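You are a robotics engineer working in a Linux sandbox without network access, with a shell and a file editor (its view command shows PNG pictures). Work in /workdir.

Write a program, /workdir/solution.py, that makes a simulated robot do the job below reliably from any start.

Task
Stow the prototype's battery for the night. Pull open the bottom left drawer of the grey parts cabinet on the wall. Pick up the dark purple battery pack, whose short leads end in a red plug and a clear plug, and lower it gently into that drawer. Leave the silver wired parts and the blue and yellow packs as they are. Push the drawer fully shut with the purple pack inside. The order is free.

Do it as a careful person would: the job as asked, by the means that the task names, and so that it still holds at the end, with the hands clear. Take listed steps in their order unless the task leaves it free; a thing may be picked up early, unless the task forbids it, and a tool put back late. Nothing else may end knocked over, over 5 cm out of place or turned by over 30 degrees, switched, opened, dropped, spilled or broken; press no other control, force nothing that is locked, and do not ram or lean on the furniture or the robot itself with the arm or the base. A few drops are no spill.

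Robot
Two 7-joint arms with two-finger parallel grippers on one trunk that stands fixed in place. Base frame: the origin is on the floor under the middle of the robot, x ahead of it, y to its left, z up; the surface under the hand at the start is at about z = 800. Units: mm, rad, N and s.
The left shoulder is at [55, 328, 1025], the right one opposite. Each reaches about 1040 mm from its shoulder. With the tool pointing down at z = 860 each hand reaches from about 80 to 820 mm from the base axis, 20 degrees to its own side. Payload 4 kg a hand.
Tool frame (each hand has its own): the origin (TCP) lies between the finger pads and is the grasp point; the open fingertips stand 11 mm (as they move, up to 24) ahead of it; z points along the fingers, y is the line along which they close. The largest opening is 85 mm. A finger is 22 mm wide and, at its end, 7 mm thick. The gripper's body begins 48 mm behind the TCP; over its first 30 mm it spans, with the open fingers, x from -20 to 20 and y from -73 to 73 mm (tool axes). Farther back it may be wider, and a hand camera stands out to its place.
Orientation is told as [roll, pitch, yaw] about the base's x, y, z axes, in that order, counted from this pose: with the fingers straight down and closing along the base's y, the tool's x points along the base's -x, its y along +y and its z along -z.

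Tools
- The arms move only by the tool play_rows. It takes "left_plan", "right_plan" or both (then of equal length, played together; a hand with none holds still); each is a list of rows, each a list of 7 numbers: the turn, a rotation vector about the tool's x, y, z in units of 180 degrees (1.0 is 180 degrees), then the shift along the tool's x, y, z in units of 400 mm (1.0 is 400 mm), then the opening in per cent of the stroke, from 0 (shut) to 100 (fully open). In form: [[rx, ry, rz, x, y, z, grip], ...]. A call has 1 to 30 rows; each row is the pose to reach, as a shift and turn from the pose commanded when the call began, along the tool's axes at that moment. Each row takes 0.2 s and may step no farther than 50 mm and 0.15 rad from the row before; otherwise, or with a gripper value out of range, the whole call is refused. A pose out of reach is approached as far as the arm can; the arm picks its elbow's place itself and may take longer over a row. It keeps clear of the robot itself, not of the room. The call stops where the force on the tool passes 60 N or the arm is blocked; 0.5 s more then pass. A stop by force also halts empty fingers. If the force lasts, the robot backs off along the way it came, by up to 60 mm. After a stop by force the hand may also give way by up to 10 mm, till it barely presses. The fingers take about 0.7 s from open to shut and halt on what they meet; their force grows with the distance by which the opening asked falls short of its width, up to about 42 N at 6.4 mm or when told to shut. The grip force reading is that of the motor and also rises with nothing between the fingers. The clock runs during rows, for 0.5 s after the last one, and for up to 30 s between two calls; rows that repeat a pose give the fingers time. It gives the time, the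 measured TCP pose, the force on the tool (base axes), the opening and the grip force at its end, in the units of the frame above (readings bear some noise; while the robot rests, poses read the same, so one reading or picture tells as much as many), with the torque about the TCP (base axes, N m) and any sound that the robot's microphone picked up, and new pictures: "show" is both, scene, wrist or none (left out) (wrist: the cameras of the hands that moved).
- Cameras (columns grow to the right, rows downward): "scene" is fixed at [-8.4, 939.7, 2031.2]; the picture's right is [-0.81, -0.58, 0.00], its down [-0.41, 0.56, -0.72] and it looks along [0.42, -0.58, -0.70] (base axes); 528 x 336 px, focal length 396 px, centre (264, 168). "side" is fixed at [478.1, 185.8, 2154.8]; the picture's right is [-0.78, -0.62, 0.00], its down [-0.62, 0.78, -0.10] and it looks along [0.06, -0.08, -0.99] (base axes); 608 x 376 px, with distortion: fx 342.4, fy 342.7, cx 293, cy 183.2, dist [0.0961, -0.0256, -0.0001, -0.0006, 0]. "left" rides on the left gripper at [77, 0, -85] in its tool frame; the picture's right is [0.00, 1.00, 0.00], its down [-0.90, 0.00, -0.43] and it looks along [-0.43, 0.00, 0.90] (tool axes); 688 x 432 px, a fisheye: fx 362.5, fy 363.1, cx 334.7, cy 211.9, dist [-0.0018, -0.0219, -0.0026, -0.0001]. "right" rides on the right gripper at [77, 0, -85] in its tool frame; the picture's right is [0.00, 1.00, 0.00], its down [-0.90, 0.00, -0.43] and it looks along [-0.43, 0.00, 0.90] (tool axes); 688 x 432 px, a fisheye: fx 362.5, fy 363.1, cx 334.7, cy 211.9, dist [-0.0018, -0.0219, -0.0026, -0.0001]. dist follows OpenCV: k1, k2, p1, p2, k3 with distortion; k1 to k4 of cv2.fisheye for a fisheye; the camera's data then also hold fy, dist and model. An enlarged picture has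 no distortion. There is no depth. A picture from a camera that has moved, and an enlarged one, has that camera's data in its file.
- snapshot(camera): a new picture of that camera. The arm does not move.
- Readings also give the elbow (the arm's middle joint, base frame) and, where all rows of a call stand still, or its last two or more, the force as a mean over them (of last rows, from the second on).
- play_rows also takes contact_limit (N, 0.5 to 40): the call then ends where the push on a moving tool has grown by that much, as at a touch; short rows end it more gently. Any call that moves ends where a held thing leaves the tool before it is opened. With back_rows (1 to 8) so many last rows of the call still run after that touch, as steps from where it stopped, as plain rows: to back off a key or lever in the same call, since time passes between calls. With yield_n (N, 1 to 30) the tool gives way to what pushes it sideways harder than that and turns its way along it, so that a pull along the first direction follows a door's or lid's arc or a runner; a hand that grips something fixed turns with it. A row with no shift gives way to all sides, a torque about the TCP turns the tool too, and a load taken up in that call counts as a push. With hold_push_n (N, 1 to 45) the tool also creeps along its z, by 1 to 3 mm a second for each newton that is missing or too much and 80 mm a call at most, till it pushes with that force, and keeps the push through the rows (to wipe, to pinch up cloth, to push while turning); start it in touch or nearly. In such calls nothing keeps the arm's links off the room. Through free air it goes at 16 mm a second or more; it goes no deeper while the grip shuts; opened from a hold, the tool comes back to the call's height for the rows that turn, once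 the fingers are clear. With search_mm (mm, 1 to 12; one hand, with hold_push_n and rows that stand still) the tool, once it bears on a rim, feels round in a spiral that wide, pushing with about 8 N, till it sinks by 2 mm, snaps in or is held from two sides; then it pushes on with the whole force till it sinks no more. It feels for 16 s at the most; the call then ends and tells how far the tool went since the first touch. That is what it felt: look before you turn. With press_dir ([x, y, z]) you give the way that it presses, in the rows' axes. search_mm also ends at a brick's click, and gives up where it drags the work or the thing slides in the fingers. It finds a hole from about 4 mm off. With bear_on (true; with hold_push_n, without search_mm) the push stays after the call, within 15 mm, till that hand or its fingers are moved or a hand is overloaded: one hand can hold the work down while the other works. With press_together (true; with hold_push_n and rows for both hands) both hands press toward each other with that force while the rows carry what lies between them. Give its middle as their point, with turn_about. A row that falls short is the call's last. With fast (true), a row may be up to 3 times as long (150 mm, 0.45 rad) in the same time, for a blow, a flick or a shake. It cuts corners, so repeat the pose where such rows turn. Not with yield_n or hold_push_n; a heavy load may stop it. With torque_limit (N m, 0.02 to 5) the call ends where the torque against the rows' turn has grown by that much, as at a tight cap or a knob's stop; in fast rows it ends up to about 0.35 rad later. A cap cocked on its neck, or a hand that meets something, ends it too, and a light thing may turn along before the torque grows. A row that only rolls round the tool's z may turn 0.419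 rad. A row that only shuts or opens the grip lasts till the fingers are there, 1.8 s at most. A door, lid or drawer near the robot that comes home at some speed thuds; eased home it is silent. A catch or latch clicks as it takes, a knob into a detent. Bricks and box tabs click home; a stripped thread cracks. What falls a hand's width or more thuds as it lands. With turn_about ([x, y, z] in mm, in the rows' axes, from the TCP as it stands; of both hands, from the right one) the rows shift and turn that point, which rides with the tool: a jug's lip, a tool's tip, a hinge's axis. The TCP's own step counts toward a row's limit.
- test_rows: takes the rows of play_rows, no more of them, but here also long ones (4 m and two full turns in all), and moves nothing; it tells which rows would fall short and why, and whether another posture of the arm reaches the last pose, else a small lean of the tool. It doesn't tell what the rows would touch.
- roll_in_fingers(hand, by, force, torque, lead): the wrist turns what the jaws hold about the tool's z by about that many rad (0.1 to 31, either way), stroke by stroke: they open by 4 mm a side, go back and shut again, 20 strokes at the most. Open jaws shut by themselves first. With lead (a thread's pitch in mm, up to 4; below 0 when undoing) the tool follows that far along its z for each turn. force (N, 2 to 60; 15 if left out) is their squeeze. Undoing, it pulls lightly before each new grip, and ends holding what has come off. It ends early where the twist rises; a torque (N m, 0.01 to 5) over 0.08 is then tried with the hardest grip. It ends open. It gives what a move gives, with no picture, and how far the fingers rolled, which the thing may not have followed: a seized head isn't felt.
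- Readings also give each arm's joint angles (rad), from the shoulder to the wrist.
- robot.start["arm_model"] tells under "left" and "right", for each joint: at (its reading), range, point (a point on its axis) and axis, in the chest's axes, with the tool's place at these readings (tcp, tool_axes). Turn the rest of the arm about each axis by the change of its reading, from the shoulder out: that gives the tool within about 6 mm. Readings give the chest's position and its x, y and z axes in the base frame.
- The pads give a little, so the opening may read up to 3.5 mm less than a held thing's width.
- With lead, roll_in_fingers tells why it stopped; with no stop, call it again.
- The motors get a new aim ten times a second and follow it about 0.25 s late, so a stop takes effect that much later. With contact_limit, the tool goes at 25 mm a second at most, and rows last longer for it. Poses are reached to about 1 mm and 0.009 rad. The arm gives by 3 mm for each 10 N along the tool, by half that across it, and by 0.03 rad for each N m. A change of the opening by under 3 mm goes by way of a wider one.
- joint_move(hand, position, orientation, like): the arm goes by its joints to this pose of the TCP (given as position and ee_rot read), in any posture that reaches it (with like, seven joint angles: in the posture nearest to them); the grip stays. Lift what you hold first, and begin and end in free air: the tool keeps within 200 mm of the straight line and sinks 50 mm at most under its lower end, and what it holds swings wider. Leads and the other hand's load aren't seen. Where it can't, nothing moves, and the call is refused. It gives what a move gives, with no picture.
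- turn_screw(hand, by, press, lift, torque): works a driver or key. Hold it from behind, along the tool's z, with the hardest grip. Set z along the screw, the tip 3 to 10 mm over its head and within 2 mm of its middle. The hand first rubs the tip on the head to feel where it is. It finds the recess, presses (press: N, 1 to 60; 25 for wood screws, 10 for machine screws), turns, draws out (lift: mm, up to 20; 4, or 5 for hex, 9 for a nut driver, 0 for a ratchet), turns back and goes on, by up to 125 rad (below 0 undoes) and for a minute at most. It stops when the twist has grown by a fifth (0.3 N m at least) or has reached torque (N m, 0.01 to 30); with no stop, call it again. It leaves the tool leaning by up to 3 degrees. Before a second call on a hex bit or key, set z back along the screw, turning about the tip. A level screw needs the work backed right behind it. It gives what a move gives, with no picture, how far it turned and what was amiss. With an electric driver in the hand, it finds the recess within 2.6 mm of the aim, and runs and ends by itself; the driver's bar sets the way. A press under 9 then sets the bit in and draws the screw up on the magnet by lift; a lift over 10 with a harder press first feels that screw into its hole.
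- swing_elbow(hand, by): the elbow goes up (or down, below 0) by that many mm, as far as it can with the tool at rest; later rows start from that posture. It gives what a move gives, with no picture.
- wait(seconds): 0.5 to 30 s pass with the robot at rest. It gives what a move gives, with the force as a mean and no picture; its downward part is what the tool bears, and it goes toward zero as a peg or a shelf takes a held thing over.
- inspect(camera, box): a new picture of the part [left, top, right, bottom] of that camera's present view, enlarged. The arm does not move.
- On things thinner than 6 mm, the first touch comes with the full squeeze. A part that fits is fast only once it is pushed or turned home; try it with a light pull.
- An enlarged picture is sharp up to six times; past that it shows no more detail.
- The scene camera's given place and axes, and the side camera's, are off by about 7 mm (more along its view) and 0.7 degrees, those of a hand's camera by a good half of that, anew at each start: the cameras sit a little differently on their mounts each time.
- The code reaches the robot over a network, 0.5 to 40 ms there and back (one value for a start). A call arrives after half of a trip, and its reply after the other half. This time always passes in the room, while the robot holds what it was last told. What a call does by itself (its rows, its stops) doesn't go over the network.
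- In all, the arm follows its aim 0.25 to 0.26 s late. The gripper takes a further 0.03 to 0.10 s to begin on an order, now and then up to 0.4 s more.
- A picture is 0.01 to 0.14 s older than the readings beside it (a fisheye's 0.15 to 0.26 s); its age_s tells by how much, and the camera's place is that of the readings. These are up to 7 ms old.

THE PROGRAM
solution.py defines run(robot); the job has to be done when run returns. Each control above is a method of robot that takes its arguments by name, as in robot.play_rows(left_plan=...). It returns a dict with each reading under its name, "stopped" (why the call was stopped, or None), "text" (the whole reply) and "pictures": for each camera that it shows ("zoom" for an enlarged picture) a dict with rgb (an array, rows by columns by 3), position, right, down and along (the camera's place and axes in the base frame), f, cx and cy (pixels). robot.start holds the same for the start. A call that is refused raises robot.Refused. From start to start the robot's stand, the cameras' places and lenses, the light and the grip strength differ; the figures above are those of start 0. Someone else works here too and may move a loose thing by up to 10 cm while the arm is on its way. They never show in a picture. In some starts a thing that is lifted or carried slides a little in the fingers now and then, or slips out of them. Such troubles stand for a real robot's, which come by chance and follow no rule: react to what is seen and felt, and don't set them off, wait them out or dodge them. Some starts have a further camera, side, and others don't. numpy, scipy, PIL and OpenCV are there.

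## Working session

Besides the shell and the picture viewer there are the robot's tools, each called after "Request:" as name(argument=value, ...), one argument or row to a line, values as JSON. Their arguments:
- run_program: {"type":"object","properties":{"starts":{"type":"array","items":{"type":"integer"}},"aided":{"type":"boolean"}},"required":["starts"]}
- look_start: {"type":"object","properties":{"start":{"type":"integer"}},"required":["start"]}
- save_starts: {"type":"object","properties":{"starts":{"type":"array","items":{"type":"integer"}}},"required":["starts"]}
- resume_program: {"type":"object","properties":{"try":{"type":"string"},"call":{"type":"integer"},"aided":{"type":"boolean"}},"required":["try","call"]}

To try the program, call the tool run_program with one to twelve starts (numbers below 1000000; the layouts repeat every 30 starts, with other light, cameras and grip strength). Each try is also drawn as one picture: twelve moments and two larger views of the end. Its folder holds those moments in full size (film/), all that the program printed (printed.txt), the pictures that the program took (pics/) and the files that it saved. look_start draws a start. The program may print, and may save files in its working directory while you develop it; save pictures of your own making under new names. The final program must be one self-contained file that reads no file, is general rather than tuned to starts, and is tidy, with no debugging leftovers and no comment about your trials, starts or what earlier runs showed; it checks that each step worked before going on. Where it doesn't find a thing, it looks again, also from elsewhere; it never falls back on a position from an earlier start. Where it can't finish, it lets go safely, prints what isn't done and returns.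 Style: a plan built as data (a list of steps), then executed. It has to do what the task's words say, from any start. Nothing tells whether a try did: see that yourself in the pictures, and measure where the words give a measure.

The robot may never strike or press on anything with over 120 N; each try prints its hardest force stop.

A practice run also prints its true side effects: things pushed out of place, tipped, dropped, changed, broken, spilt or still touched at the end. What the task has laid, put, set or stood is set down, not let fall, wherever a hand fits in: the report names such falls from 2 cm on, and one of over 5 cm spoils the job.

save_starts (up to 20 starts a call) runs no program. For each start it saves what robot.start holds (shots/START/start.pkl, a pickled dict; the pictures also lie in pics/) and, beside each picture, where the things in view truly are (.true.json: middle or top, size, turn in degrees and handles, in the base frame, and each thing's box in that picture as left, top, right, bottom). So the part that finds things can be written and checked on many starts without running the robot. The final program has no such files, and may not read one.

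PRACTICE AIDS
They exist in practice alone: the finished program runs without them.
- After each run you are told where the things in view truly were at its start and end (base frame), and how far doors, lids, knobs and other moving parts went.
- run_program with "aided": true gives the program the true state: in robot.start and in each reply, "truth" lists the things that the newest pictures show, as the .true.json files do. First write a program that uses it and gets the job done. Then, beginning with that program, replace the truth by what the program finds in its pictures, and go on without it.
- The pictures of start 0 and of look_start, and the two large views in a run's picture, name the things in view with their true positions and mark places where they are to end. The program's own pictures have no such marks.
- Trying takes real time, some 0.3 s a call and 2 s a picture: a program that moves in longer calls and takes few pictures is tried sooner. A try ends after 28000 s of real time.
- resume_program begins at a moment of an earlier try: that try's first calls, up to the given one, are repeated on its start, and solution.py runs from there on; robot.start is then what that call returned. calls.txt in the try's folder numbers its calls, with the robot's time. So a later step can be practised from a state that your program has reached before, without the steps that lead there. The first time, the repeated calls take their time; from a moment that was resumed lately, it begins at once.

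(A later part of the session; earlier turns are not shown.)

```bash
cd /workdir && cat src/b_sight.py
```

```text
# ---------------------------------------------------------------------------- finding things

def outline_contrast(views, points, bright_side, gap):
    """For each row of outline points, how clearly the pictures show that outline (up to 1)."""
    steps = [view.sample(view.shade, points + gap * bright_side, np.nan)
             - view.sample(view.shade, points - gap * bright_side, np.nan) for view in views]
    return np.nan_to_num(np.tanh(np.array(steps) / 0.8)).mean((0, 2))


def camera_offset(hand, view):
    """How far a hand camera sits from its given place, judged by the open finger pads."""
    edges = [(grid(np.linspace(-6, 6, 7), [43.1], [11]), [0, 0, 1]),
             (grid([-11], [43.1], np.linspace(-22, 4, 12)), [-1, 0, 0]),
             (grid([9.8], np.linspace(44, 48.5, 6), [9.6]), [0.6, 0, 0.8])]
    points = np.vstack([p * [1, side, 1] for p, _ in edges for side in (1, -1)])
    outward = np.vstack([np.tile(n, (2 * len(p), 1)) for p, n in edges]) @ hand.rot.T

    def score(gap):
        return lambda shifts: outline_contrast(
            [view], hand.pos + (points - shifts[:, None]) @ hand.rot.T, outward, gap)

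    rough, _ = climb(score(1.5), np.zeros(3), [11] * 3, points=23, rounds=1)
    return climb(score(0.7), rough, [2] * 3, points=9, rounds=3)


def rectangle(length, width):
    """Points round a rectangle in a plane, each with the direction into the rectangle."""
    along, across = np.linspace(-0.45, 0.45, 12), np.linspace(-0.35, 0.35, 6)
    sides = [(grid(along, [s / 2]), [0, -s]) for s in (1, -1)]
    sides += [(grid([s / 2], across), [-s, 0]) for s in (1, -1)]
    return (np.vstack([p for p, _ in sides]) * [length, width],
            np.vstack([np.tile(n, (len(p), 1)) for p, n in sides]))


def find_labels(views):
    """The places of the drawer labels on the wall ahead, from two or more pictures."""
    cell = 3.0
    wall = grid([0], np.arange(-600, 600, cell), np.arange(900, 1500, cell)).reshape(400, 200, 3)
    across, up = np.meshgrid(np.arange(-42, 43, cell), np.arange(-15, 31, cell), indexing="ij")
    label = (abs(across) < LABEL_SIZE[0] / 2) & (abs(up) < LABEL_SIZE[1] / 2)
    lettering = (abs(across) < 26) & (abs(up) < 4)
    tab = (abs(across) < 28) & (abs(up - TAB_ABOVE_LABEL) < 2)
    front = cv2.GaussianBlur(np.float32(label - 0.6 * lettering + 0.8 * tab), (0, 0), 0.6)
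    ends = front - front.mean(0)    # long level edges do not match this

    def likeness(x):
        shades = [view.sample(view.shade, wall + x * X) for view in views]
        return np.maximum(0, np.min([cv2.matchTemplate(shade, template, cv2.TM_CCOEFF_NORMED) * gain
                                     for shade in shades for template, gain in ((front, 1), (ends, 1.6))], 0))

    depths = views[0].position[0] + np.geomspace(280, 700, 80)
    volume = np.array([likeness(x) for x in depths])
    volume[np.abs(depths - depths[(volume ** 6).sum((1, 2)).argmax()]) > 50] = 0
    peaks = np.argwhere((volume == ndimage.maximum_filter(volume, (41, 21, 17))) & (volume > 0.5))
    places = np.array([wall[j, k] + [depths[i], -across.min(), -up.min()] for i, j, k in peaks])
    places = places.reshape(-1, 3)
    apart = np.abs(places[:, None] - places)
    in_line = ((apart[..., 1:].min(2) < 10) & (np.linalg.norm(apart, axis=2) < 130)).sum(1) - 1
    return places[in_line >= 1]


def fit_label(views, guess, axes, reach):
    """The middle of the drawer label near a guess, and how clearly it shows.

    `axes` has the directions into the cabinet, to the left and up as its columns."""
    points, inward = (p @ axes[:, 1:].T for p in rectangle(*LABEL_SIZE))

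    def score(gap):
        return lambda shifts: outline_contrast(
            views, guess + (shifts @ axes.T)[:, None] + points, inward, gap)

    rough, _ = climb(score(1.8), np.zeros(3), reach, points=13, rounds=1)
    shift, contrast = climb(score(0.8), rough, [3, 2, 2])
    return guess + axes @ shift, contrast


def fit_tab_height(views, label, axes):
    """How far above its label a drawer's pale tab is."""
    heights = np.arange(10, 30, 0.2)
    edge = label + grid([-TAB_DEPTH], np.linspace(-20, 20, 9), [0]) @ axes.T
    edge = edge + heights[:, None, None] * UP
    return heights[np.argmax(sum(outline_contrast(views, edge + 1.5 * side, -side, 0.8)
                                 for side in (UP, -UP)))]


@dataclass(frozen=True)
class Face:
    """A side of the pack that can lie uppermost."""
    name: str
    width: float
    height: float                   # of the pack as it then lies
    label: tuple = (0.0, 0.0, 0.0)  # its middle towards the red plug, its length and its width

    def template(self, u, v):
        """Weights for the three colours at places along and across the face, and an offset."""
        def within(middle, length, width):
            return ramp(np.maximum(abs(u - middle) - length / 2, abs(v) - width / 2), 0.5, -0.5)

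        face = within(0, PACK_LENGTH - 2.8, self.width - 2.4)    # its edges are rounded
        label = within(*self.label) * (self.label[1] > 0)
        body, margin = face - label, within(0, PACK_LENGTH + 8, self.width + 8) - face
        weights = np.dstack([body - 0.5 * (label + margin), 0.4 * (label - body), 0.7 * body])
        return weights, -(0.25 * body + 0.1 * label).sum()


FRONT = Face("front", PACK_WIDTH, PACK_THICKNESS, (17.2, 19.5, 22.0))
BACK = Face("back", PACK_WIDTH, PACK_THICKNESS)
SPINE = Face("spine", PACK_THICKNESS, PACK_WIDTH, (0.0, 41.0, 8.0))
BELLY = Face("belly", PACK_THICKNESS, PACK_WIDTH)


@dataclass
class Pack:
    """Where the pack is. Its axes run towards the red plug, to the left and out of `face`."""
    middle: np.ndarray
    axes: np.ndarray
    face: Face

    @property
    def nose(self):
        return self.axes[:, 0]

    @property
    def top(self):
        return self.middle + self.axes[:, 2] * self.face.height / 2

    @property
    def tilt(self):
        return np.degrees(np.arccos(min(self.axes[2, 2], 1)))

    @property
    def bottom_z(self):
        return self.middle[2] - self.face.height / 2


def plane(middle, half, cell):
    """A level square of places; the first index runs along x and the second along y."""
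    steps = np.arange(-half, half + cell / 2, cell)
    return middle + grid(steps, steps, [0]).reshape(len(steps), len(steps), 3)


def seen_colours(views, points):
    return np.mean([view.sample(view.colours, points) for view in views], 0)


def purple_spots(views, count=3):
    """Places where wide pictures of the bench show a purple patch of about the pack's size."""
    cell, heights = 4.0, BENCH_Z + np.arange(16, 120, 20)
    area = plane(np.array([550.0, 300.0, 0.0]), 700, cell)
    volume = []
    for z in heights:
        maps = [view.sample(view.colours, area + z * UP)[..., 0] for view in views]
        maps = np.sort([cv2.GaussianBlur(m, (0, 0), 10 / cell)
                        - 3 * cv2.GaussianBlur(m, (0, 0), 45 / cell) for m in maps], 0)
        volume.append(maps[-2:].mean(0))
    best, layer = np.max(volume, 0), np.argmax(volume, 0)
    peaks = np.argwhere((best == ndimage.maximum_filter(best, 35)) & (best > 0.02))
    peaks = sorted(map(tuple, peaks), key=lambda p: -best[p])[:count]
    return [area[p] + heights[layer[p]] * UP for p in peaks]


def face_match(views, face, top, axes):
    """How well the pictures show a face of the pack at that pose (up to about 0.7)."""
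    u, v = np.meshgrid(np.arange(-36, 36.1), np.arange(-19, 19.1), indexing="ij")
    weights, offset = face.template(u, v)
    colours = seen_colours(views, top + u[..., None] * axes[:, 0] + v[..., None] * axes[:, 1])
    return ((weights * colours).sum() + offset) / 1000


def refine_face(views, face, top, axes, free):
    """Fits a face's pose; `free` picks among its three shifts and three turns."""
    def pose(values):
        change = np.zeros(6)
        change[free] = values
        spin = Rotation.from_rotvec(np.radians(change[3:])).as_matrix()
        return top + change[:3], axes @ spin, 0.0003 * (change[3:5] ** 2).sum() ** 0.9

    def cost(values):
        place, rot, tilt_penalty = pose(values)
        return tilt_penalty - face_match(views, face, place, rot)

    simplex = np.vstack([np.zeros(len(free)), 3 * np.eye(len(free))])
    fit = optimize.minimize(cost, simplex[0], method="Nelder-Mead",
                            options={"initial_simplex": simplex, "xatol": 0.1, "fatol": 1e-3})
    return (*pose(fit.x)[:2], -fit.fun)


def red_plug_area(views, pack):
    """How much solid red, in mm², lies ahead of the pack where its red plug belongs."""
    places = grid(np.arange(38, 85.0), np.arange(-35, 35.0), [0]).reshape(47, 70, 3)
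    places = pack.middle + places @ pack.axes.T
    return np.median([cv2.morphologyEx(view.sample(view.colours, places)[..., 2], cv2.MORPH_OPEN,
                                       np.ones((3, 3))).sum() for view in views])


def fit_pack(views, guess):
    """The pack near a guess, from close pictures taken at several places, or None."""
    cell = 1.5
    area = plane(guess, 90, cell)
    heights = np.arange(max(BENCH_Z + 10 - guess[2], -45), 46, 2.0)
    maps = [np.array([view.sample(view.colours, area[::2, ::2] + z * UP)[..., 0] for view in views])
            for z in heights]
    agreement = [(m.sum(0) ** 2).sum() / (1 + (m ** 2).sum()) for m in maps]
    area = area + heights[np.argmax(agreement)] * UP
    colours = seen_colours(views, area)

    fits, window = [], plane(np.zeros(3), 42, cell)
    for face in (FRONT, BACK, SPINE, BELLY):
        trials = []
        for yaw in range(0, 360 if face is FRONT else 180, 6):
            axes = turn(UP, yaw)
            weights, offset = face.template(window @ axes[:, 0], window @ axes[:, 1])
            match = offset + sum(cv2.filter2D(colours[..., k], -1, weights[..., k],
                                              borderType=cv2.BORDER_CONSTANT) for k in range(3))
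            trials.append((match.max(), area.reshape(-1, 3)[match.argmax()], axes))
        _, top, axes = max(trials, key=lambda trial: trial[0])
        fits.append((face, *refine_face(views, face, top, axes, list(range(6)))))
    face, top, axes, match = max(fits, key=lambda fit: fit[3])
    if match < GOOD_MATCH:
        return None
    if axes[2, 2] > np.cos(np.radians(7)):
        axes = np.column_stack([level(axes[:, 0]), np.cross(UP, level(axes[:, 0])), UP])
    ways = [axes] if face is FRONT else [axes, axes * [-1, -1, 1]]
    packs = [Pack(top - axes[:, 2] * face.height / 2, way, face) for way in ways]
    return max(packs, key=lambda pack: red_plug_area(views, pack))


class BenchMap:
    """How far each place on the bench is from the nearest thing, edge or unseen part."""
    CELL = 5.0

    def __init__(self, views):
        self.places = plane(np.array([500.0, 350.0, BENCH_Z]), 550, self.CELL)
        bare = np.zeros(self.places.shape[:2], bool)
        for view in views:
            rough = cv2.morphologyEx(view.shade, cv2.MORPH_GRADIENT, np.ones((7, 7))) > 0.22
            plain = ~rough & (view.balanced.min(2) > 0.35)
            bare |= view.sample(np.float32(plain), self.places) > 0.9
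        self.room = ndimage.distance_transform_edt(np.pad(bare, 1))[1:-1, 1:-1] * self.CELL

    def room_at(self, place):
        index = np.round((place[:2] - self.places[0, 0, :2]) / self.CELL).astype(int)
        return self.room[tuple(np.clip(index, 0, len(self.room) - 1))]

    def clear_spots(self, near, count=6):
        """Roomy places some way apart, those closest to `near` first."""
        merit = 2 * np.minimum(self.room, 150) - np.linalg.norm(self.places - near, axis=2) / 2
        merit[self.room < 90] = -np.inf
        spots = []
        while len(spots) < count and merit.max() > -np.inf:
            spots.append(self.places.reshape(-1, 3)[merit.argmax()])
            merit[np.linalg.norm(self.places - spots[-1], axis=2) < 90] = -np.inf
        return spots


def fit_held_pack(view, pack):
    """A pack held by its sides, as its long label shows it now; and how clearly it does."""
    points, inward = (np.pad(p, ((0, 0), (0, 1))) for p in rectangle(*SPINE.label[1:]))
    points = points + [0, 0, SPINE.height / 2]

    def poses(slides):
        pitch = Rotation.from_rotvec(np.outer(np.radians(slides[:, 3]), Y)).as_matrix()
        return pack.middle + slides[:, :3] @ pack.axes.T, pack.axes @ pitch

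    def score(gap):
        def contrast(slides):
            middles, axes = poses(slides)
            axes = axes.transpose(0, 2, 1)
            return (outline_contrast([view], middles[:, None] + points @ axes, inward @ axes, gap)
                    - 0.001 * np.abs(slides) @ [1, 1, 1, 0.5])
        return contrast

    rough, _ = climb(score(1.2), np.zeros(4), [15, 2.5, 10, 25], points=11, rounds=1)
    slide, contrast = climb(score(0.4), rough, [3, 0.8, 3, 8], points=7, rounds=4)
    middles, axes = poses(slide[None])
    return Pack(middles[0], axes[0], pack.face), contrast
```

```bash
cd /workdir && cat src/c_job.py
```

```text
# ---------------------------------------------------------------------------- the drawer and the grips

@dataclass
class Drawer:
    """The middle of the shut drawer's front at its tab's height; axes run in, left and up."""
    front: np.ndarray
    axes: np.ndarray
    out: float = 0.0

    @property
    def inward(self):
        return self.axes[:, 0]

    def at(self, inward, left=0.0, up=0.0):
        """A place counted from the front as it now stands."""
        return self.front + self.axes @ [inward - self.out, left, up]

    def local(self, places):
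        return (places - self.at(0)) @ self.axes

    def is_over(self, place, margin=0.0):
        """Whether a place is above the drawer's floor, or within a margin round it."""
        inward, left, up = self.local(place)
        return (DRAWER_WALL - margin < inward < DRAWER_WALL + DRAWER_INSIDE[0] + margin
                and abs(left) < DRAWER_INSIDE[1] / 2 + margin and up > DRAWER_FLOOR)

    def holds(self, pack):
        """Whether the pack lies on the drawer's floor, all of it well below the rim."""
        corners = pack.middle + grid(*[[-s / 2, s / 2] for s in (
            PACK_LENGTH, pack.face.width, pack.face.height)]) @ pack.axes.T
        return self.is_over(pack.middle) and self.local(corners)[:, 2].max() < DRAWER_RIM - 12

    def fouls(self, pose):
        """Whether a hand at that pose would touch the cabinet or the wall."""
        inward, left, up = ((pose[0] + HAND_CORNERS @ pose[1].T - self.front) @ self.axes).T
        cabinet = (inward > -TAB_DEPTH - 10) & (up > DRAWER_FLOOR - 25) & (left < 70)
        return bool(np.any(cabinet | (inward > DRAWER_INSIDE[0] - 50)))


@dataclass(frozen=True, eq=False)
class Grip:
    """A way to hold the pack: the tool's pose in the pack's axes and the fingers' openings."""
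    name: str
    pos: np.ndarray
    rot: np.ndarray
    width: float
    opening: float

    @classmethod
    def with_tips(cls, name, tips, rot, width, opening):
        return cls(name, tips - tip_lead(width) * rot[:, 2], rot, width, opening)

    def pose(self, middle, axes):
        return middle + axes @ self.pos, axes @ self.rot

    def approach(self, pack):
        """The poses above the pack, just short of it and round it."""
        pos, rot = self.pose(pack.middle, pack.axes)
        near = pos - 20 * rot[:, 2] + 22 * UP, rot
        return [raised(near, 75), near, (pos, rot)]


def loop_side(face):
    """The side on which a flat pack has its cable loop; its leads leave on the other side."""
    return Y if face is BACK else -Y


def end_grip(face):
    """By the ends, from the loop's side, leaning so that the hand can roll the pack upright."""
    tips = loop_side(face) + (face.height / 2 - 6) * UP
    return Grip.with_tips("ends", tips, leaning(-loop_side(face), 48), PACK_LENGTH, STROKE)


def top_grip(face, toward):
    """By the sides from above, which needs the least room."""
    tips = (face.height / 2 - 10) * UP
    return Grip.with_tips("top", tips, leaning(toward, 12), face.width, face.width + 26)


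def stowing_grip(face):
    """By the sides from behind, high up, so that the pack hangs well below the gripper."""
    rot = leaning(X, 59)
    lowest_corner = -8 * X + (face.height / 2 - min(12, face.height - 7)) * UP
    tips = lowest_corner + FINGER_HALF_WIDTH * rot[:, 0]
    return Grip.with_tips("stowing", tips, rot, face.width, face.width + 29)


# ---------------------------------------------------------------------------- the job

class Job:
    """What is known so far, and the steps of the plan."""

    WALL_VIEWPOINTS = ([430, -60, 1100], [380, -280, 1200], [380, 100, 1250])
    BENCH_VIEWPOINTS = (([430, 300, 1200], [430, 580, 1200], [620, 580, 1200], [600, 300, 1200]),
                        ([620, 60, 1250], [430, 40, 1250]),
                        ([430, 820, 1200], [600, 720, 1150], [720, 450, 1150]))
    HEADINGS = (-125, 130, -105, -145, 110, 150, -90, 90, -60, 60, 0)

    def __init__(self, robot):
        self.left, self.right = Hand(robot, "left"), Hand(robot, "right")
        self.drawer: Optional[Drawer] = None
        self.shut_pose = None           # the right hand's pose on the shut drawer's tab
        self.bench: Optional[BenchMap] = None
        self.pack: Optional[Pack] = None
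        self.pack_seen_twice = False    # in the same place, by two looks in a row
        self.expected: Optional[Pack] = None
        self.grip: Optional[Grip] = None
        self.refused_grips = []
        self.tries_at_standing = 0

    # ---- what holds at present

    def holds_tab(self):
        return self.shut_pose is not None and self.right.asked_width == 0 and 1 < self.right.width < 6

    def holds_pack(self):
        return self.grip is not None and abs(self.left.width - self.grip.width) < 4

    def drawer_is_open(self):
        return self.holds_tab() and self.drawer.out > DRAWER_TRAVEL - 4

    def pack_is_stowed(self):
        return self.pack is not None and self.grip is None and self.drawer.holds(self.pack)

    def pack_is_ready(self):
        """Whether the pack can be taken to the drawer from where it stands."""
        pack = self.pack
        return self.pack_is_stowed() or (
            (pack.face.height == PACK_WIDTH or self.tries_at_standing >= 3) and pack.tilt < 15
            and abs(pack.bottom_z - BENCH_Z) < 8 and self.bench.room_at(pack.middle) > 50
            and self.feasible(stowing_grip(pack.face).approach(pack)))

    def feasible(self, poses):
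        return not any(map(self.drawer.fouls, poses)) and self.left.can_reach(poses)

    # ---- the cameras

    def check_cameras(self, attempt):
        for hand in (self.left, self.right):
            if attempt:
                hand.reach(hand.pos + [-40, 0, -30], turn(UP, 25) @ hand.rot)
            hand.camera_error = np.zeros(3)
            hand.camera_error, contrast = camera_offset(hand, hand.look())
            if contrast < 0.3:
                raise StepFailed(f"the {hand.name} camera does not show its fingertips clearly")

    # ---- the drawer

    def find_drawer(self, attempt):
        hand, rot = self.right, leaning(X, 65, camera_above=False)
        poses = [hand.camera_pose(self.WALL_VIEWPOINTS[attempt % 3] + side * Y, rot) for side in (-70, 30)]
        hand.go(poses)
        views = [hand.look()]
        hand.reach(*poses[1])
        views.append(hand.look())
        labels = find_labels(views)
        if len(labels) < 6:
            raise StepFailed("no cabinet is in view")
        labels = np.array([fit_label(views, label, np.eye(3), [14, 6, 6])[0] for label in labels])
        axes = turn(UP, -np.degrees(np.arctan(stats.theilslopes(labels[:, 0], labels[:, 1])[0])))
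        bottom_row = labels[labels[:, 2] < labels[:, 2].min() + 30]
        label = bottom_row[bottom_row[:, 1].argmax()]
        gaps = np.abs(labels[:, None] - labels)[..., 1:].reshape(-1, 2)
        pitch = [np.median(gap[(gap > 40) & (gap < 130)]) for gap in gaps.T]

        for _ in range(3):
            views = self.look_at_label(label, axes)
            label, contrast = fit_label(views, label, axes, [15, 12, 12])
            if contrast < 0.28:
                raise StepFailed("the drawer's label does not show from close by")
            further = [fit_label(views, label + step, axes, [3, 5, 5])
                       for step in (pitch[0] * axes[:, 1], -pitch[1] * UP)]
            further, further_contrast = max(further, key=lambda fit: fit[1])
            if further_contrast < 0.6 * contrast:
                self.drawer = Drawer(label + fit_tab_height(views, label, axes) * UP, axes)
                return
            label = further
        raise StepFailed("the cabinet's bottom left corner is not in view")

    def look_at_label(self, label, axes):
        """Two close pictures of a drawer's front, taken by the right hand."""
        hand, rot = self.right, axes @ tool_axes(heading(-10), -Y)
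        poses = [hand.camera_pose(label + axes @ [-210, left, TAB_ABOVE_LABEL], rot) for left in (-100, 0)]
        pinch = self.tab_pose(Drawer(label + TAB_ABOVE_LABEL * UP, axes))
        if np.linalg.norm(hand.pos - poses[0][0]) > 150:
            hand.go([(poses[0][0] - 100 * axes[:, 0], rot), *poses, pinch,
                     (pinch[0] - DRAWER_TRAVEL * axes[:, 0], pinch[1])])
        views = []
        for pose in poses:
            hand.reach(*pose)
            views.append(hand.zoom(label + 30 * axes[:, 1], 130))
        return views

    @staticmethod
    def tab_pose(drawer):
        """The pose that pinches the tab from the right, which leaves the left hand room."""
        rot = drawer.axes @ tool_axes(heading(45), -Y)
        return drawer.at(-FINGER_HALF_WIDTH * np.sqrt(0.5), -6) - tip_lead(0) * rot[:, 2], rot

    def pinch_tab(self):
        """Feels for the shut drawer's front with the fingertips and closes them on its tab."""
        hand, drawer = self.right, self.drawer
        pos, rot = self.tab_pose(drawer)
        hand.asked_width = 25
        hand.go([(pos - 110 * drawer.inward, rot), (pos, rot)])
        hand.reach(pos - 28 * drawer.inward, rot, within=1.5)
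        touched = hand.move(pos + 10 * drawer.inward, rot, step=3, contact_limit=3)
        depth = (hand.pos - pos) @ drawer.inward
        if not touched or abs(depth) > 7:
            raise StepFailed("the drawer's front was not felt where it was seen")
        drawer.front = drawer.front + depth * drawer.inward
        hand.reach(hand.pos - 2.5 * drawer.inward, rot, within=1.5)
        hand.set_fingers(0)
        self.shut_pose = hand.pos, hand.rot
        if not self.holds_tab():
            raise StepFailed("the fingers missed the drawer's tab")

    def slide_drawer(self, out, step, limit):
        """Slides the held drawer along its runner until it is that far out or meets a stop."""
        hand, drawer = self.right, self.drawer
        stopped = hand.move(hand.pos - (out - drawer.out) * drawer.inward, step=step,
                            contact_limit=limit, yield_n=3)
        drawer.out = (self.shut_pose[0] - hand.pos) @ drawer.inward
        return stopped

    def open_drawer(self, _):
        hand, drawer = self.right, self.drawer
        if not self.holds_tab():
            self.pinch_tab()
        self.slide_drawer(DRAWER_TRAVEL - 15, step=8, limit=12)
        stopped = self.slide_drawer(DRAWER_TRAVEL + 8, step=3, limit=5)
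        if not (stopped and self.drawer_is_open()):
            raise StepFailed(f"the drawer came out by {drawer.out:.0f} mm and did not meet its stop")
        inward = level(self.shut_pose[0] - hand.pos)
        drawer.axes = np.column_stack([inward, np.cross(UP, inward), UP])

    def shut_drawer(self, _):
        if not self.holds_tab():
            self.pinch_tab()
        self.slide_drawer(12, step=8, limit=6)
        stopped = self.slide_drawer(-6, step=2, limit=6)
        if not stopped or self.drawer.out > 1.5:
            raise StepFailed(f"the drawer is still {self.drawer.out:.1f} mm open")
        self.drawer.out = 0.0
        self.release_tab()

    def release_tab(self):
        hand = self.right
        if hand.asked_width < STROKE:
            hand.set_fingers(25)
            hand.move(hand.pos - 40 * self.drawer.inward, step=10)
            hand.asked_width = STROKE
            hand.move(hand.pos - 60 * self.drawer.inward)

    def check_shut(self, _):
        """Compares the drawer's front with that of the one above it."""
        drawer = self.drawer
        label = drawer.at(0, 0, -TAB_ABOVE_LABEL)
        views = self.look_at_label(label, drawer.axes)
        label, contrast = fit_label(views, label, drawer.axes, [15, 6, 6])
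        if contrast < 0.28 or drawer.local(label)[0] < -5:
            raise StepFailed("the drawer does not look shut")

    # ---- finding the pack

    def look_closely(self, guess, toward=None):
        """Measures the pack from three places above a guess; None if it is not there."""
        hand = self.left
        toward = level(guess - hand.kinematics.shoulder) if toward is None else level(toward)
        for back, swing in grid([0, 70, 140], [0, 35, -35, 70, -70, 110, -110, 180]):
            rot = leaning(turn(UP, swing) @ toward, 25)
            above = guess + 235 * UP - back * self.drawer.inward
            poses = [hand.camera_pose(above + side * rot[:, 1] + 25 * level(rot[:, 0]), rot)
                     for side in (-65, 0, 65)]
            if self.feasible(poses):
                break
        else:
            return None
        hand.asked_width = STROKE
        hand.go(poses)
        return fit_pack(self.pictures_from(poses, guess), guess)

    def pictures_from(self, poses, point):
        views = []
        for pose in poses:
            if np.linalg.norm(pose[0] - self.left.pos) > 5:
                self.left.reach(*pose)
            views.append(self.left.zoom(point, 115))
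        return views

    def measure(self, guess, toward=None):
        """Looks closely, and once more from right above if the pack is off to one side."""
        pack = self.look_closely(guess, toward)
        if pack is not None and np.linalg.norm(pack.middle - guess) > 45:
            pack = self.look_closely(pack.middle, toward)
        return pack

    def look_into_drawer(self):
        hand, drawer = self.left, self.drawer
        rot, middle = leaning(drawer.inward, 41), drawer.at(80, 0, -10)
        poses = [hand.camera_pose(drawer.at(15, left, 215), rot) for left in (-35, 10, 55)]
        hand.asked_width = STROKE
        if np.linalg.norm(hand.pos - poses[0][0]) > 150:
            hand.go([(drawer.at(-220, 180, 110), rot), *poses])
        pack = fit_pack(self.pictures_from(poses, middle), middle)
        hand.reach(drawer.at(-220, 180, 110), rot)
        return pack

    def search_bench(self):
        hand, rot, views, tried = self.left, leaning(X, 25), [], []
        hand.asked_width = STROKE
        for viewpoints in self.BENCH_VIEWPOINTS:
            hand.rise(FREE_AIR_Z)
            for viewpoint in viewpoints:
                hand.go([hand.camera_pose(np.array(viewpoint, float), rot)])
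                views.append(hand.look())
            self.bench = self.bench or BenchMap(views)
            for spot in purple_spots(views):
                if all(np.linalg.norm(spot - other) > 50 for other in tried):
                    tried.append(spot)
                    pack = self.measure(spot)
                    if pack is not None:
                        return pack
        return None

    def find_pack(self, _):
        """Looks where the pack should be, then in the drawer, then all over the bench."""
        last, expected, pack = self.pack, self.expected, None
        if expected is not None and not self.under_open_drawer(expected.middle):
            pack = self.measure(expected.middle, expected.nose if expected.face is SPINE else None)
        if pack is None and self.drawer_is_open():
            pack = self.look_into_drawer()
            if pack is None:
                self.shut_drawer(0)
                self.send_home(self.right)
        pack = pack or self.search_bench()
        self.pack = self.expected = pack
        if pack is None:
            raise StepFailed("the purple pack is nowhere in view")
        self.pack_seen_twice = last is not None and np.linalg.norm(pack.middle - last.middle) < 4
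        if not self.pack_seen_twice:
            self.refused_grips = []

    def under_open_drawer(self, place):
        inward, left, _ = self.drawer.local(place)
        return self.holds_tab() and inward > -280 and left < 220

    # ---- handling the pack

    def take(self, grip, then):
        """Grips the pack after a last look at it and lifts it. `then` are the poses to follow."""
        hand, pack = self.left, self.pack
        above, near, _ = grip.approach(pack)
        hand.asked_width = grip.opening
        hand.go([above, near, *then])
        hand.reach(*near)
        view = hand.zoom(pack.top, 60)
        top, axes, match = refine_face([view], pack.face, pack.top, pack.axes, [0, 1, 5])
        if match > GOOD_MATCH and np.linalg.norm(top - pack.top) < 8 and angle_between(axes, pack.axes) < 8:
            pack = Pack(pack.middle + top - pack.top, axes, pack.face)
        elif not self.pack_seen_twice:
            raise StepFailed("the pack is no longer where it was seen")

        self.refused_grips.append(grip.name)
        pos, rot = grip.pose(pack.middle, pack.axes)
        if hand.move(pos, rot, step=5, contact_limit=4) and np.linalg.norm(hand.pos - pos) > 3.5:
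            raise StepFailed("the fingers met something on their way round the pack")
        self.grip = Grip(grip.name, pack.axes.T @ (hand.pos - pack.middle), pack.axes.T @ hand.rot,
                         grip.width, grip.opening)
        hand.set_fingers(0)
        if not self.holds_pack():
            raise StepFailed(f"the fingers closed to {hand.width:.0f} mm, not on the pack")
        self.refused_grips.pop()
        self.pack = pack
        self.carry(raised((hand.pos, hand.rot), max(45, BENCH_Z + 60 - pack.bottom_z)), step=10)

    def held_pack(self):
        axes = self.left.rot @ self.grip.rot.T
        return Pack(self.left.pos - axes @ self.grip.pos, axes, self.pack.face)

    def carry(self, *poses, step=25.0):
        """Carries the pack to the first pose; the others are to follow."""
        if len(poses) > 1:
            self.left.go(poses, step)
        else:
            self.left.reach(*poses[0], step)
        if not self.holds_pack():
            raise StepFailed("the pack slipped out of the fingers")

    def set_down(self, deepest):
        """Lowers the pack until it touches, lets go and leaves upward."""
        hand = self.left
        if not hand.move(deepest, step=2, contact_limit=2.5) or not self.holds_pack():
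            raise StepFailed("the pack did not come to rest on anything")
        self.let_go(self.grip.opening)

    def let_go(self, opening):
        hand = self.left
        hand.set_fingers(opening)
        self.grip = None
        hand.move(hand.pos - 20 * hand.rot[:, 2] + 25 * UP, step=12)

    def plan_transfer(self):
        """A grip, and the pack as that grip can set it down on the way to being ready."""
        pack = self.pack
        flat = pack.face.height == PACK_THICKNESS
        grips = [top_grip(pack.face, X), top_grip(pack.face, -X)]
        grips = [end_grip(pack.face), *grips] if flat else [*grips, end_grip(pack.face)]
        spots = self.bench.clear_spots(np.array([*self.left.home[0][:2], BENCH_Z]))
        for grip in sorted(grips, key=lambda grip: self.refused_grips.count(grip.name)):
            if not self.feasible(grip.approach(pack)):
                continue
            rolls = flat and grip.name == "ends"
            roll = turn(X, 90 * loop_side(pack.face)[1]) if rolls else np.eye(3)
            face = SPINE if rolls else pack.face
            next_grip = end_grip(face) if flat and not rolls else stowing_grip(face)
            for spot in spots:
                middle = spot + face.height / 2 * UP
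                for yaw in self.HEADINGS:
                    target = Pack(middle, turn(UP, yaw), face)
                    down = grip.pose(middle, target.axes @ roll)
                    if (all(self.feasible(next_grip.approach(Pack(middle, turn(UP, yaw + off), face)))
                            for off in (-12, 12))
                            and self.feasible([*grip.approach(pack)[::-1], raised(down, 50), down])):
                        return grip, target, roll
        raise StepFailed("the left hand has no way to move the pack to a clear patch")

    def stand_pack(self, _):
        grip, target, roll = self.plan_transfer()
        down = grip.pose(target.middle, target.axes @ roll)
        self.take(grip, then=[raised(down, 50), down])
        down = self.grip.pose(target.middle, target.axes @ roll)
        self.carry(raised(down, 50), down)
        self.carry(raised(down, 12))
        self.expected = target
        self.tries_at_standing += 1
        self.set_down(down[0] - 12 * UP)
        self.left.rise(BENCH_Z + 130)

    def check_ready(self, attempt):
        self.find_pack(attempt)
        if not (self.pack_is_ready() and self.drawer_is_open()):
            raise StepFailed("the pack does not stand ready to be taken to the open drawer")

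    def stowing_pose(self, inward, up, left=0.0):
        """The left hand's pose for the pack's middle that far from where it is to be let go."""
        drawer, rot = self.drawer, leaning(self.drawer.inward, 41)
        grip = self.grip or stowing_grip(self.pack.face)
        middle = drawer.at(DRAWER_WALL + CLEAR_PLUG_REACH + 3 + inward, left,
                           DRAWER_FLOOR + self.pack.face.height / 2 + 9 + up)
        return middle + rot @ grip.rot.T @ grip.pos, rot

    def way_to_drawer(self):
        return [self.stowing_pose(-310, 95, 180), self.stowing_pose(-62, 90), self.stowing_pose(0, 0)]

    def pick_up_pack(self, _):
        self.take(stowing_grip(self.pack.face), then=self.way_to_drawer())

    def check_hold(self):
        """Follows the pack if it has slid in the fingers."""
        hand, held = self.left, self.held_pack()
        if held.face is not SPINE:
            return
        seen, contrast = fit_held_pack(hand.zoom(held.top, 45), held)
        slide, pitch = np.linalg.norm(seen.middle - held.middle), angle_between(seen.axes, held.axes)
        if contrast > 0.2 and (slide > 2.5 or pitch > 6):
            self.grip = replace(self.grip, pos=seen.axes.T @ (hand.pos - seen.middle),
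                                rot=seen.axes.T @ hand.rot)

    def lower_pack(self, _):
        hand = self.left
        self.carry(*self.way_to_drawer())
        self.carry(self.way_to_drawer()[1])
        self.check_hold()
        for inward, up in ((-45, 42), (-20, 30), (0, 24)):
            pose = self.stowing_pose(inward, up)
            for _ in range(3):
                if not hand.move(*pose, step=4, contact_limit=3) or not self.holds_pack():
                    break
            if np.linalg.norm(hand.pos - pose[0]) > 6 or not self.holds_pack():
                raise StepFailed("the pack met something on its way into the drawer")
        hand.move(*self.stowing_pose(0, -6), step=3, contact_limit=2.5)
        if hand.pos[2] > self.stowing_pose(0, 9)[0][2] or not self.holds_pack():
            raise StepFailed("the pack did not get down to the drawer's floor")
        self.expected = self.held_pack()
        hand.set_fingers(self.grip.width + 6)
        self.grip = self.pack = None
        hand.move(hand.pos + 45 * UP - 15 * self.drawer.inward, step=10)

    def check_stowed(self, _):
        self.pack = self.look_into_drawer()
        if not self.pack_is_stowed():
            raise StepFailed("the pack does not lie on the drawer's floor")

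    # ---- ending

    def send_home(self, hand):
        hand.asked_width = STROKE
        hand.go([hand.home])

    def withdraw(self, _):
        self.send_home(self.left)
        self.send_home(self.right)

    def free_left_hand(self):
        """Leaves the left hand empty and in free air, with what it held set down."""
        hand = self.left
        near_cabinet = self.drawer is not None and self.under_open_drawer(hand.pos)
        if self.grip is not None and not self.holds_pack():
            lost = self.held_pack()
            self.expected = Pack(np.array([*lost.middle[:2], min(lost.middle[2], BENCH_Z + 30)]),
                                 lost.axes, lost.face)
            self.grip = None
            hand.set_fingers(hand.width + 12)
        if near_cabinet and hand.pos[2] > self.drawer.at(0, 0, DRAWER_FLOOR)[2]:
            back = self.drawer.at(-220, 180, 110)
            hand.move(np.array([*(hand.pos - 30 * self.drawer.inward)[:2], back[2]]), step=10)
            hand.move(back)
        if self.grip is not None:
            pack = self.expected = self.pack
            down = self.grip.pose(pack.middle, pack.axes)
            if np.linalg.norm(hand.pos[:2] - down[0][:2]) > 10:
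                self.carry(raised(down, 50), down)
            self.set_down(down[0] - 12 * UP)
        if hand.pos[2] < BENCH_Z + 125:
            hand.move(hand.pos + 30 * UP, step=12)
            hand.rise(max(hand.pos[2] + 50, BENCH_Z + 130))


# ---------------------------------------------------------------------------- the plan

@dataclass(frozen=True)
class Step:
    goal: str
    action: Callable                        # takes the job and how often the step has failed
    tries: int
    back_to: Optional[Callable] = None      # the action to go on with after a failure
    skip_if: Optional[Callable] = None


PLAN = [
    Step("check the hand cameras", Job.check_cameras, 3),
    Step("find the bottom left drawer", Job.find_drawer, 4),
    Step("find the purple pack", Job.find_pack, 3),
    Step("stand the pack on a clear patch", Job.stand_pack, 7, Job.find_pack, Job.pack_is_ready),
    Step("pull the drawer open", Job.open_drawer, 3, None, Job.drawer_is_open),
    Step("see how the pack stands", Job.check_ready, 6, Job.stand_pack, Job.pack_is_stowed),
    Step("pick the pack up", Job.pick_up_pack, 6, Job.find_pack, Job.pack_is_stowed),
    Step("lower the pack into the drawer", Job.lower_pack, 5, Job.find_pack, Job.pack_is_stowed),
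    Step("see that the pack lies inside", Job.check_stowed, 3, Job.find_pack, Job.pack_is_stowed),
    Step("push the drawer shut", Job.shut_drawer, 3),
    Step("see that the drawer is shut", Job.check_shut, 2, Job.shut_drawer),
    Step("take both hands clear", Job.withdraw, 2),
]


def attempt(robot, goal, action, *arguments):
    """Does an action and tells whether it worked; if it did not, prints why."""
    try:
        action(*arguments)
        return True
    except (StepFailed, robot.Refused) as problem:
        print(f"Could not {goal}: {problem}.")
        return False


def run(robot):
    job, failures, index = Job(robot), [0] * len(PLAN), 0
    while index < len(PLAN):
        step = PLAN[index]
        if (step.skip_if and step.skip_if(job)) or attempt(robot, step.goal, step.action, job, failures[index]):
            index += 1
            continue
        failures[index] += 1
        free = any(attempt(robot, "free the left hand", job.free_left_hand) for _ in range(3))
        if not free or failures[index] >= step.tries:
            attempt(robot, "let go of the drawer", job.release_tab)
            print("Not done: " + "; ".join(step.goal for step in PLAN[index:]) + ".")
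            return
        index = [other.action for other in PLAN].index(step.back_to or step.action)
    print("The purple pack is in the bottom left drawer, and the drawer is shut.")
```

```bash
cd /workdir && cat dev/over.py dev/env.py dev/spy.py dev/resume_head.py dev/m.py
```

```text
# ======== development overlay
import pickle,time
LOG=[];NAMES=('purple battery pack','red battery plug','clear balance plug','bottom left parts cabinet drawer')
class Spy:
    def __init__(s,r): s.r=r;s.start=r.start;s.Refused=r.Refused;s.fresh={};s.n=0;s.step='';s.t=0
    def __getattr__(s,k):
        f=getattr(s.r,k)
        def g(**kw):
            try: o=f(**kw)
            except s.Refused as e: say(f'   [{s.n}] refused {k}: {e}');raise
            s.n+=1;s.t=o.get('time',s.t)
            if o.get('truth'): s.fresh={t['name']:t for t in o['truth'] if t['name'] in NAMES}
            if o.get('stopped') and 'as was asked' not in o['stopped']: say(f'   [{s.n}] stopped: '+o['stopped'][:80])
            if k=='test_rows':
                if 'every row' not in o['text']: say(f'   [{s.n}] test_rows: '+o['text'][:200])
            elif k not in('inspect','snapshot'):
                if k=='joint_move': say(f"   [{s.n}] joint_move {kw['hand']} {np.round(kw['position'])} {np.array(o[kw['hand']+'_joint angles'])}")
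                for h in('left','right'):
                    if h+'_plan' in kw: say(f"      [{s.n}] {h[0]} {np.array(o[h+'_position'])} w{o[h+'_gripper_width']} F{np.array(o[h+'_ft_force'])} q{np.array(o[h+'_joint angles'])} el{o[h+'_elbow'][2]} {'STOP' if o['stopped'] else ''}")
                for l in o['text'].split('\n'):
                    if not l.startswith(('left_','right_','time','chest','left joints','right joints','stopped')): say(f'   [{s.n}] '+l[:200])
            return o
        return g
TRACE=open('trace.txt','w')
def say(t): TRACE.write(t+'\n');TRACE.flush()
def tp():
    return ' '.join(f"{n[:3]}{np.array(t.get('centre')).astype(int)} {t.get('yaw')} {t.get('tilt')}" if n[0]!='b' else f"D{t.get('now')}" for n,t in SPY.fresh.items())
def ps(p): return 'None' if p is None else f"{p.face.name}{p.middle} {np.degrees(np.arctan2(p.nose[1],p.nose[0])):.1f} t{p.tilt:.0f}"
def wrap_view(name):
    f=getattr(Hand,name)
    def g(h,*a):
        v=f(h,*a);d=dict(v.__dict__);d['rgb']=cv2.imencode('.png',v.rgb.astype('u1'))[1].tobytes()
        LOG.append(dict(tag=SPY.step,n=SPY.n,hand=h.name,pos=h.pos,rot=h.rot,width=h.width,view=d,truth=dict(SPY.fresh),args=a));return v
    setattr(Hand,name,g)
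wrap_view('look');wrap_view('zoom')
_fp,_fh,_rf,_att,_run,_print=fit_pack,fit_held_pack,refine_face,attempt,run,print
def fit_pack(v,g):
    p=_fp(v,g);say(f' fit_pack {g} -> {ps(p)} m{p and face_match(v,p.face,p.top,p.axes) or 0:.2f} | {tp()}');return p
def fit_held_pack(v,h):
    p,c=_fh(v,h);say(f' held {ps(h)} -> {ps(p)} c{c:.2f} | {tp()} {SPY.fresh.get(NAMES[0],{}).get("foot_top_z")}');return p,c
def refine_face(v,f,t,a,free):
    o=_rf(v,f,t,a,free)
    if len(free)<6: say(f' last look {ps(Pack(o[0]-o[1][:,2]*f.height/2,o[1],f))} m{o[2]:.2f} | {tp()}')
    return o
def print(*a): say(' '.join(map(str,a)));_print(*a)
def attempt(robot,goal,action,*a):
    SPY.step=action.__name__;say(f'== [{SPY.n}] {SPY.t}s {goal}');r=_att(robot,goal,action,*a)
    if a and action.__name__ in('find_drawer','open_drawer') and a[0].drawer: d=a[0].drawer;say(f' drawer {d.front} {np.degrees(d.inward[1]):.2f} {d.out:.1f}')
    return r
def run(robot):
    global SPY
    np.set_printoptions(precision=1,suppress=True);SPY=Spy(robot)
    try: _run(SPY)
    finally: pickle.dump(LOG,open('log.pkl','wb'))
import pickle,glob,sys,time
import numpy as np
np.set_printoptions(precision=2,suppress=True,linewidth=170)
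for f in sorted(glob.glob('/workdir/src/*.py')): exec(compile(open(f).read(),f,'exec'))
def start(s): return pickle.load(open(f'/workdir/shots/{s}/start.pkl','rb'))
def view_of(r):
    v=View.__new__(View);v.__dict__.update(r['view']);v.rgb=cv2.imdecode(np.frombuffer(v.rgb,'u1'),1).astype('f4');return v
def log(run): return pickle.load(open(glob.glob(f'/workdir/runs/{run}*/log.pkl')[0],'rb'))
def save(f,im): cv2.imwrite(f,np.clip(im,0,255).astype('u1')[...,::-1] if im.ndim==3 else np.clip(im,0,255).astype('u1'))
def tile(ims,cols,h=None):
    if h: ims=[cv2.resize(i,(int(i.shape[1]*h/i.shape[0]),h),interpolation=cv2.INTER_AREA if i.shape[0]>h else cv2.INTER_CUBIC) for i in ims]
    ims=[np.dstack([i]*3) if i.ndim==2 else i for i in ims]
    rows=[np.hstack([np.pad(j,((0,max(k.shape[0] for k in ims[i:i+cols])-j.shape[0]),(0,2),(0,0))) for j in ims[i:i+cols]]) for i in range(0,len(ims),cols)]
    W=max(r.shape[1] for r in rows)
    return np.vstack([np.pad(r,((0,2),(0,W-r.shape[1]),(0,0))) for r in rows])
class H_: pass
def calibrated(L):
    """views of a log with the camera offsets applied"""
    off={}
    for r in L:
        if r['tag']=='start':
            h=H_();h.pos,h.rot=r['pos'],r['rot'];off[r['hand']]=camera_offset(h,view_of(r))[0]
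    def vs(tag,sl=slice(None)):
        out=[]
        for r in [r for r in L if r['tag']==tag][sl]:
            v=view_of(r);v.position=v.position+r['rot']@off[r['hand']];v.r=r;out.append(v)
        return out
    return vs
RUNS=['011','012_start1','012_start3','012_start4','012_start5']+[f'016_start{i}' for i in range(6,12)]

import pickle
LOG=[]
class Spy:
    def __init__(s,r): s.r=r;s.start=r.start;s.Refused=r.Refused;s.truth={};s.note(r.start);s.tag='';s.n=0
    def note(s,o):
        s.fresh={t['name']:t for t in o.get('truth',[]) or []};s.truth.update(s.fresh)
    def __getattr__(s,k):
        f=getattr(s.r,k)
        def g(**kw):
            o=f(**kw);s.n+=1
            if o.get('pictures'): s.note(o)
            if o.get('stopped') and 'as was asked' not in o['stopped']: print(f'   [{s.n}] stopped:',o['stopped'][:70])
            for l in o['text'].split('\n'):
                if not l.startswith(('left_','right_','time','chest','left joints','right joints','stopped')) and k not in('inspect','snapshot'): print(f'   [{s.n}]',l[:200])
            return o
        return g
def rec(spy,tag,h,v):
    d=dict(v.__dict__);d['rgb']=cv2.imencode('.png',v.rgb.astype('u1'))[1].tobytes()
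    LOG.append(dict(tag=tag,hand=h.name,pos=h.pos,rot=h.rot,width=h.width,view=d,truth=dict(spy.fresh),camera_error=h.camera_error))
    pickle.dump(LOG,open('log.pkl','wb'))
def tp(spy):
    return ' '.join(f"{n[:3]}{np.array(t.get('centre')).astype(int)} {t.get('yaw')} {t.get('tilt')}" if n[0]!='b' else f"D{t.get('now')}" for n,t in spy.fresh.items() if n in('purple battery pack','red battery plug','clear balance plug','bottom left parts cabinet drawer'))
def close_views(spy,L,c,tag,offs,first=None):
    for d in (0,30,-30,60,-60,90,-90,130,-130,180):
        out=turn(UP,d)@(level(c-L.kinematics.shoulder) if first is None else first);side=np.cross(UP,out);R=leaning(out,25)
        poses=[L.camera_pose(c+UP*200+out*a+side*b,R) for a,b in offs]
        if L.can_reach(*poses): break
    L.travel(*poses)
    for p in poses:
        L.reach(*p,within=4);rec(spy,tag,L,L.zoom(c,95))

def patch_start(robot,s):
    d=pickle.load(open(f'/workdir/shots/{s%30}/start.pkl','rb'))
    st=dict(robot.start)
    print('has',[k for k in ('arm_model','pictures','chest axes') if st.get(k)])
    hands=[]
    class R: pass
    r=R();r.start=d
    for n in('left','right'):
        h=Hand(r,n);h.robot=robot;h._read(st);h.asked_width=h.width;hands.append(h)
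    return hands
import sys,cv2,numpy as np
# m.py out cols h files...
out,cols,h=sys.argv[1],int(sys.argv[2]),int(sys.argv[3])
ims=[]
for f in sys.argv[4:]:
    im=cv2.imread(f)
    if im is None: continue
    im=cv2.resize(im,(int(im.shape[1]*h/im.shape[0]),h),interpolation=cv2.INTER_AREA if im.shape[0]>h else cv2.INTER_CUBIC)
    t='/'.join(f.split('/')[-3:]).replace('/pics','').replace('.png','')
    cv2.putText(im,t,(4,14),0,0.45,(0,255,255),1);ims.append(im)
rows=[np.hstack(ims[i:i+cols]) for i in range(0,len(ims),cols)]
W=max(r.shape[1] for r in rows)
cv2.imwrite(out,np.vstack([np.pad(r,((0,0),(0,W-r.shape[1]),(0,0))) for r in rows]))
```

```bash
cd /workdir && cat src/*.py dev/over.py > solution.py && python -c "import solution" ; rm -f trace.txt; ls runs
```

```text
003_start0
004_start0
005_start0
006_start0
007_start0
008_start0
009_start2
010_start2
011_start2
012_start1
012_start3
012_start4
012_start5
013_start5
014_start5
015_start3
016_start10
016_start11
016_start6
016_start7
016_start8
016_start9
```

Request:
run_program(
  starts=[12],
  aided=true,
)

```text
start 12: the program ran to its end; ended at 375 s after 234 calls; force stops 0; side effects: regulator tipped; regulator was pushed out of place; picture: runs/017_start12/film.png
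truly, at the start (base frame, mm): bottom left parts cabinet drawer middle [955.0, 76.0, 1089.0], slid to 0.0 (shut 0.0, open 125.0); purple battery pack middle [619.0, 605.0, 843.0], turned -88.0 degrees; bottom left parts cabinet drawer inside top [956.0, 76.0, 1072.0], turned -90.0 degrees; parts dish middle [600.0, -295.0, 821.0], turned -90.0 degrees; bare spare frame middle [534.0, -130.0, 801.0], turned -20.0 degrees; red battery plug middle [608.0, 541.0, 846.0], turned 162.0 degrees; blue spare pack middle [620.0, 205.0, 808.0], turned 0.0 degrees
truly, at the end (base frame, mm): bottom left parts cabinet drawer middle [955.0, 76.0, 1089.0], slid to 0.0 (shut 0.0, open 125.0); purple battery pack middle [625.0, 616.0, 843.0], turned -92.0 degrees; black pack lead middle [627.0, 610.0, 851.0]; red pack lead middle [628.0, 610.0, 851.0]; red balance lead middle [630.0, 661.0, 845.0]; black balance lead middle [632.0, 661.0, 844.0]; black balance lead middle [634.0, 662.0, 843.0]; red battery plug middle [599.0, 571.0, 833.0], turned -125.0 degrees; black balance lead middle [635.0, 662.0, 843.0]; black sleeved pack cable middle [613.0, 649.0, 834.0]; clear balance plug middle [626.0, 687.0, 848.0], turned -155.0 degrees; sleeved voltage regulator middle [660.0, 610.0, 837.0], turned -88.0 degrees; red slip ring lead middle [657.0, 649.0, 839.0]; black slip ring lead middle [656.0, 648.0, 837.0]; red regulator lead middle [652.0, 647.0, 833.0]; black regulator lead middle [654.0, 645.0, 831.0]
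truly, parts that move: bottom left parts cabinet drawer slides from 0 (shut) to 125 (open) mm: 0 at the start, 0 to 0 on the way, 0 at the end; programmer start key slides from 0 (shut) to 2 (open) mm: -0 at the start, -0 to -0 on the way, -0 at the end; programmer press arm turns from 0 (shut) to 100 (open) degrees: 100 at the start, 100 to 100 on the way, 100 at the end; third third parts cabinet drawer slides from 0 (shut) to 125 (open) mm: 0 at the start, 0 to 0 on the way, 0 at the end; bottom third parts cabinet drawer slides from 0 (shut) to 125 (open) mm: 0 at the start, 0 to 0 on the way, 0 at the end; third right parts cabinet drawer slides from 0 (shut) to 125 (open) mm: 0 at the start, 0 to 0 on the way, 0 at the end; sensor tester start key slides from 0 (shut) to 2 (open) mm: -0 at the start, -0 to -0 on the way, -0 at the end; sensor tester press arm turns from 0 (shut) to 100 (open) degrees: 100 at the start, 100 to 100 on the way, 100 at the end
Could not stand the pack on a clear patch: it found no way there; nothing moved.
Could not stand the pack on a clear patch: it found no way there; nothing moved.
Could not stand the pack on a clear patch: it found no way there; nothing moved.
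Could not stand the pack on a clear patch: it found no way there; nothing moved.
Could not stand the pack on a clear patch: it found no way there; nothing moved.
Could not stand the pack on a clear patch: it found no way there; nothing moved.
Could not stand the pack on a clear patch: it found no way there; nothing moved.
Not done: stand the pack on a clear patch; pull the drawer open; see how the pack stands; pick the pack up; lower the pack into the drawer; see that the pack lies inside; push the drawer shut; see that the drawer is shut; take both hands clear.
```

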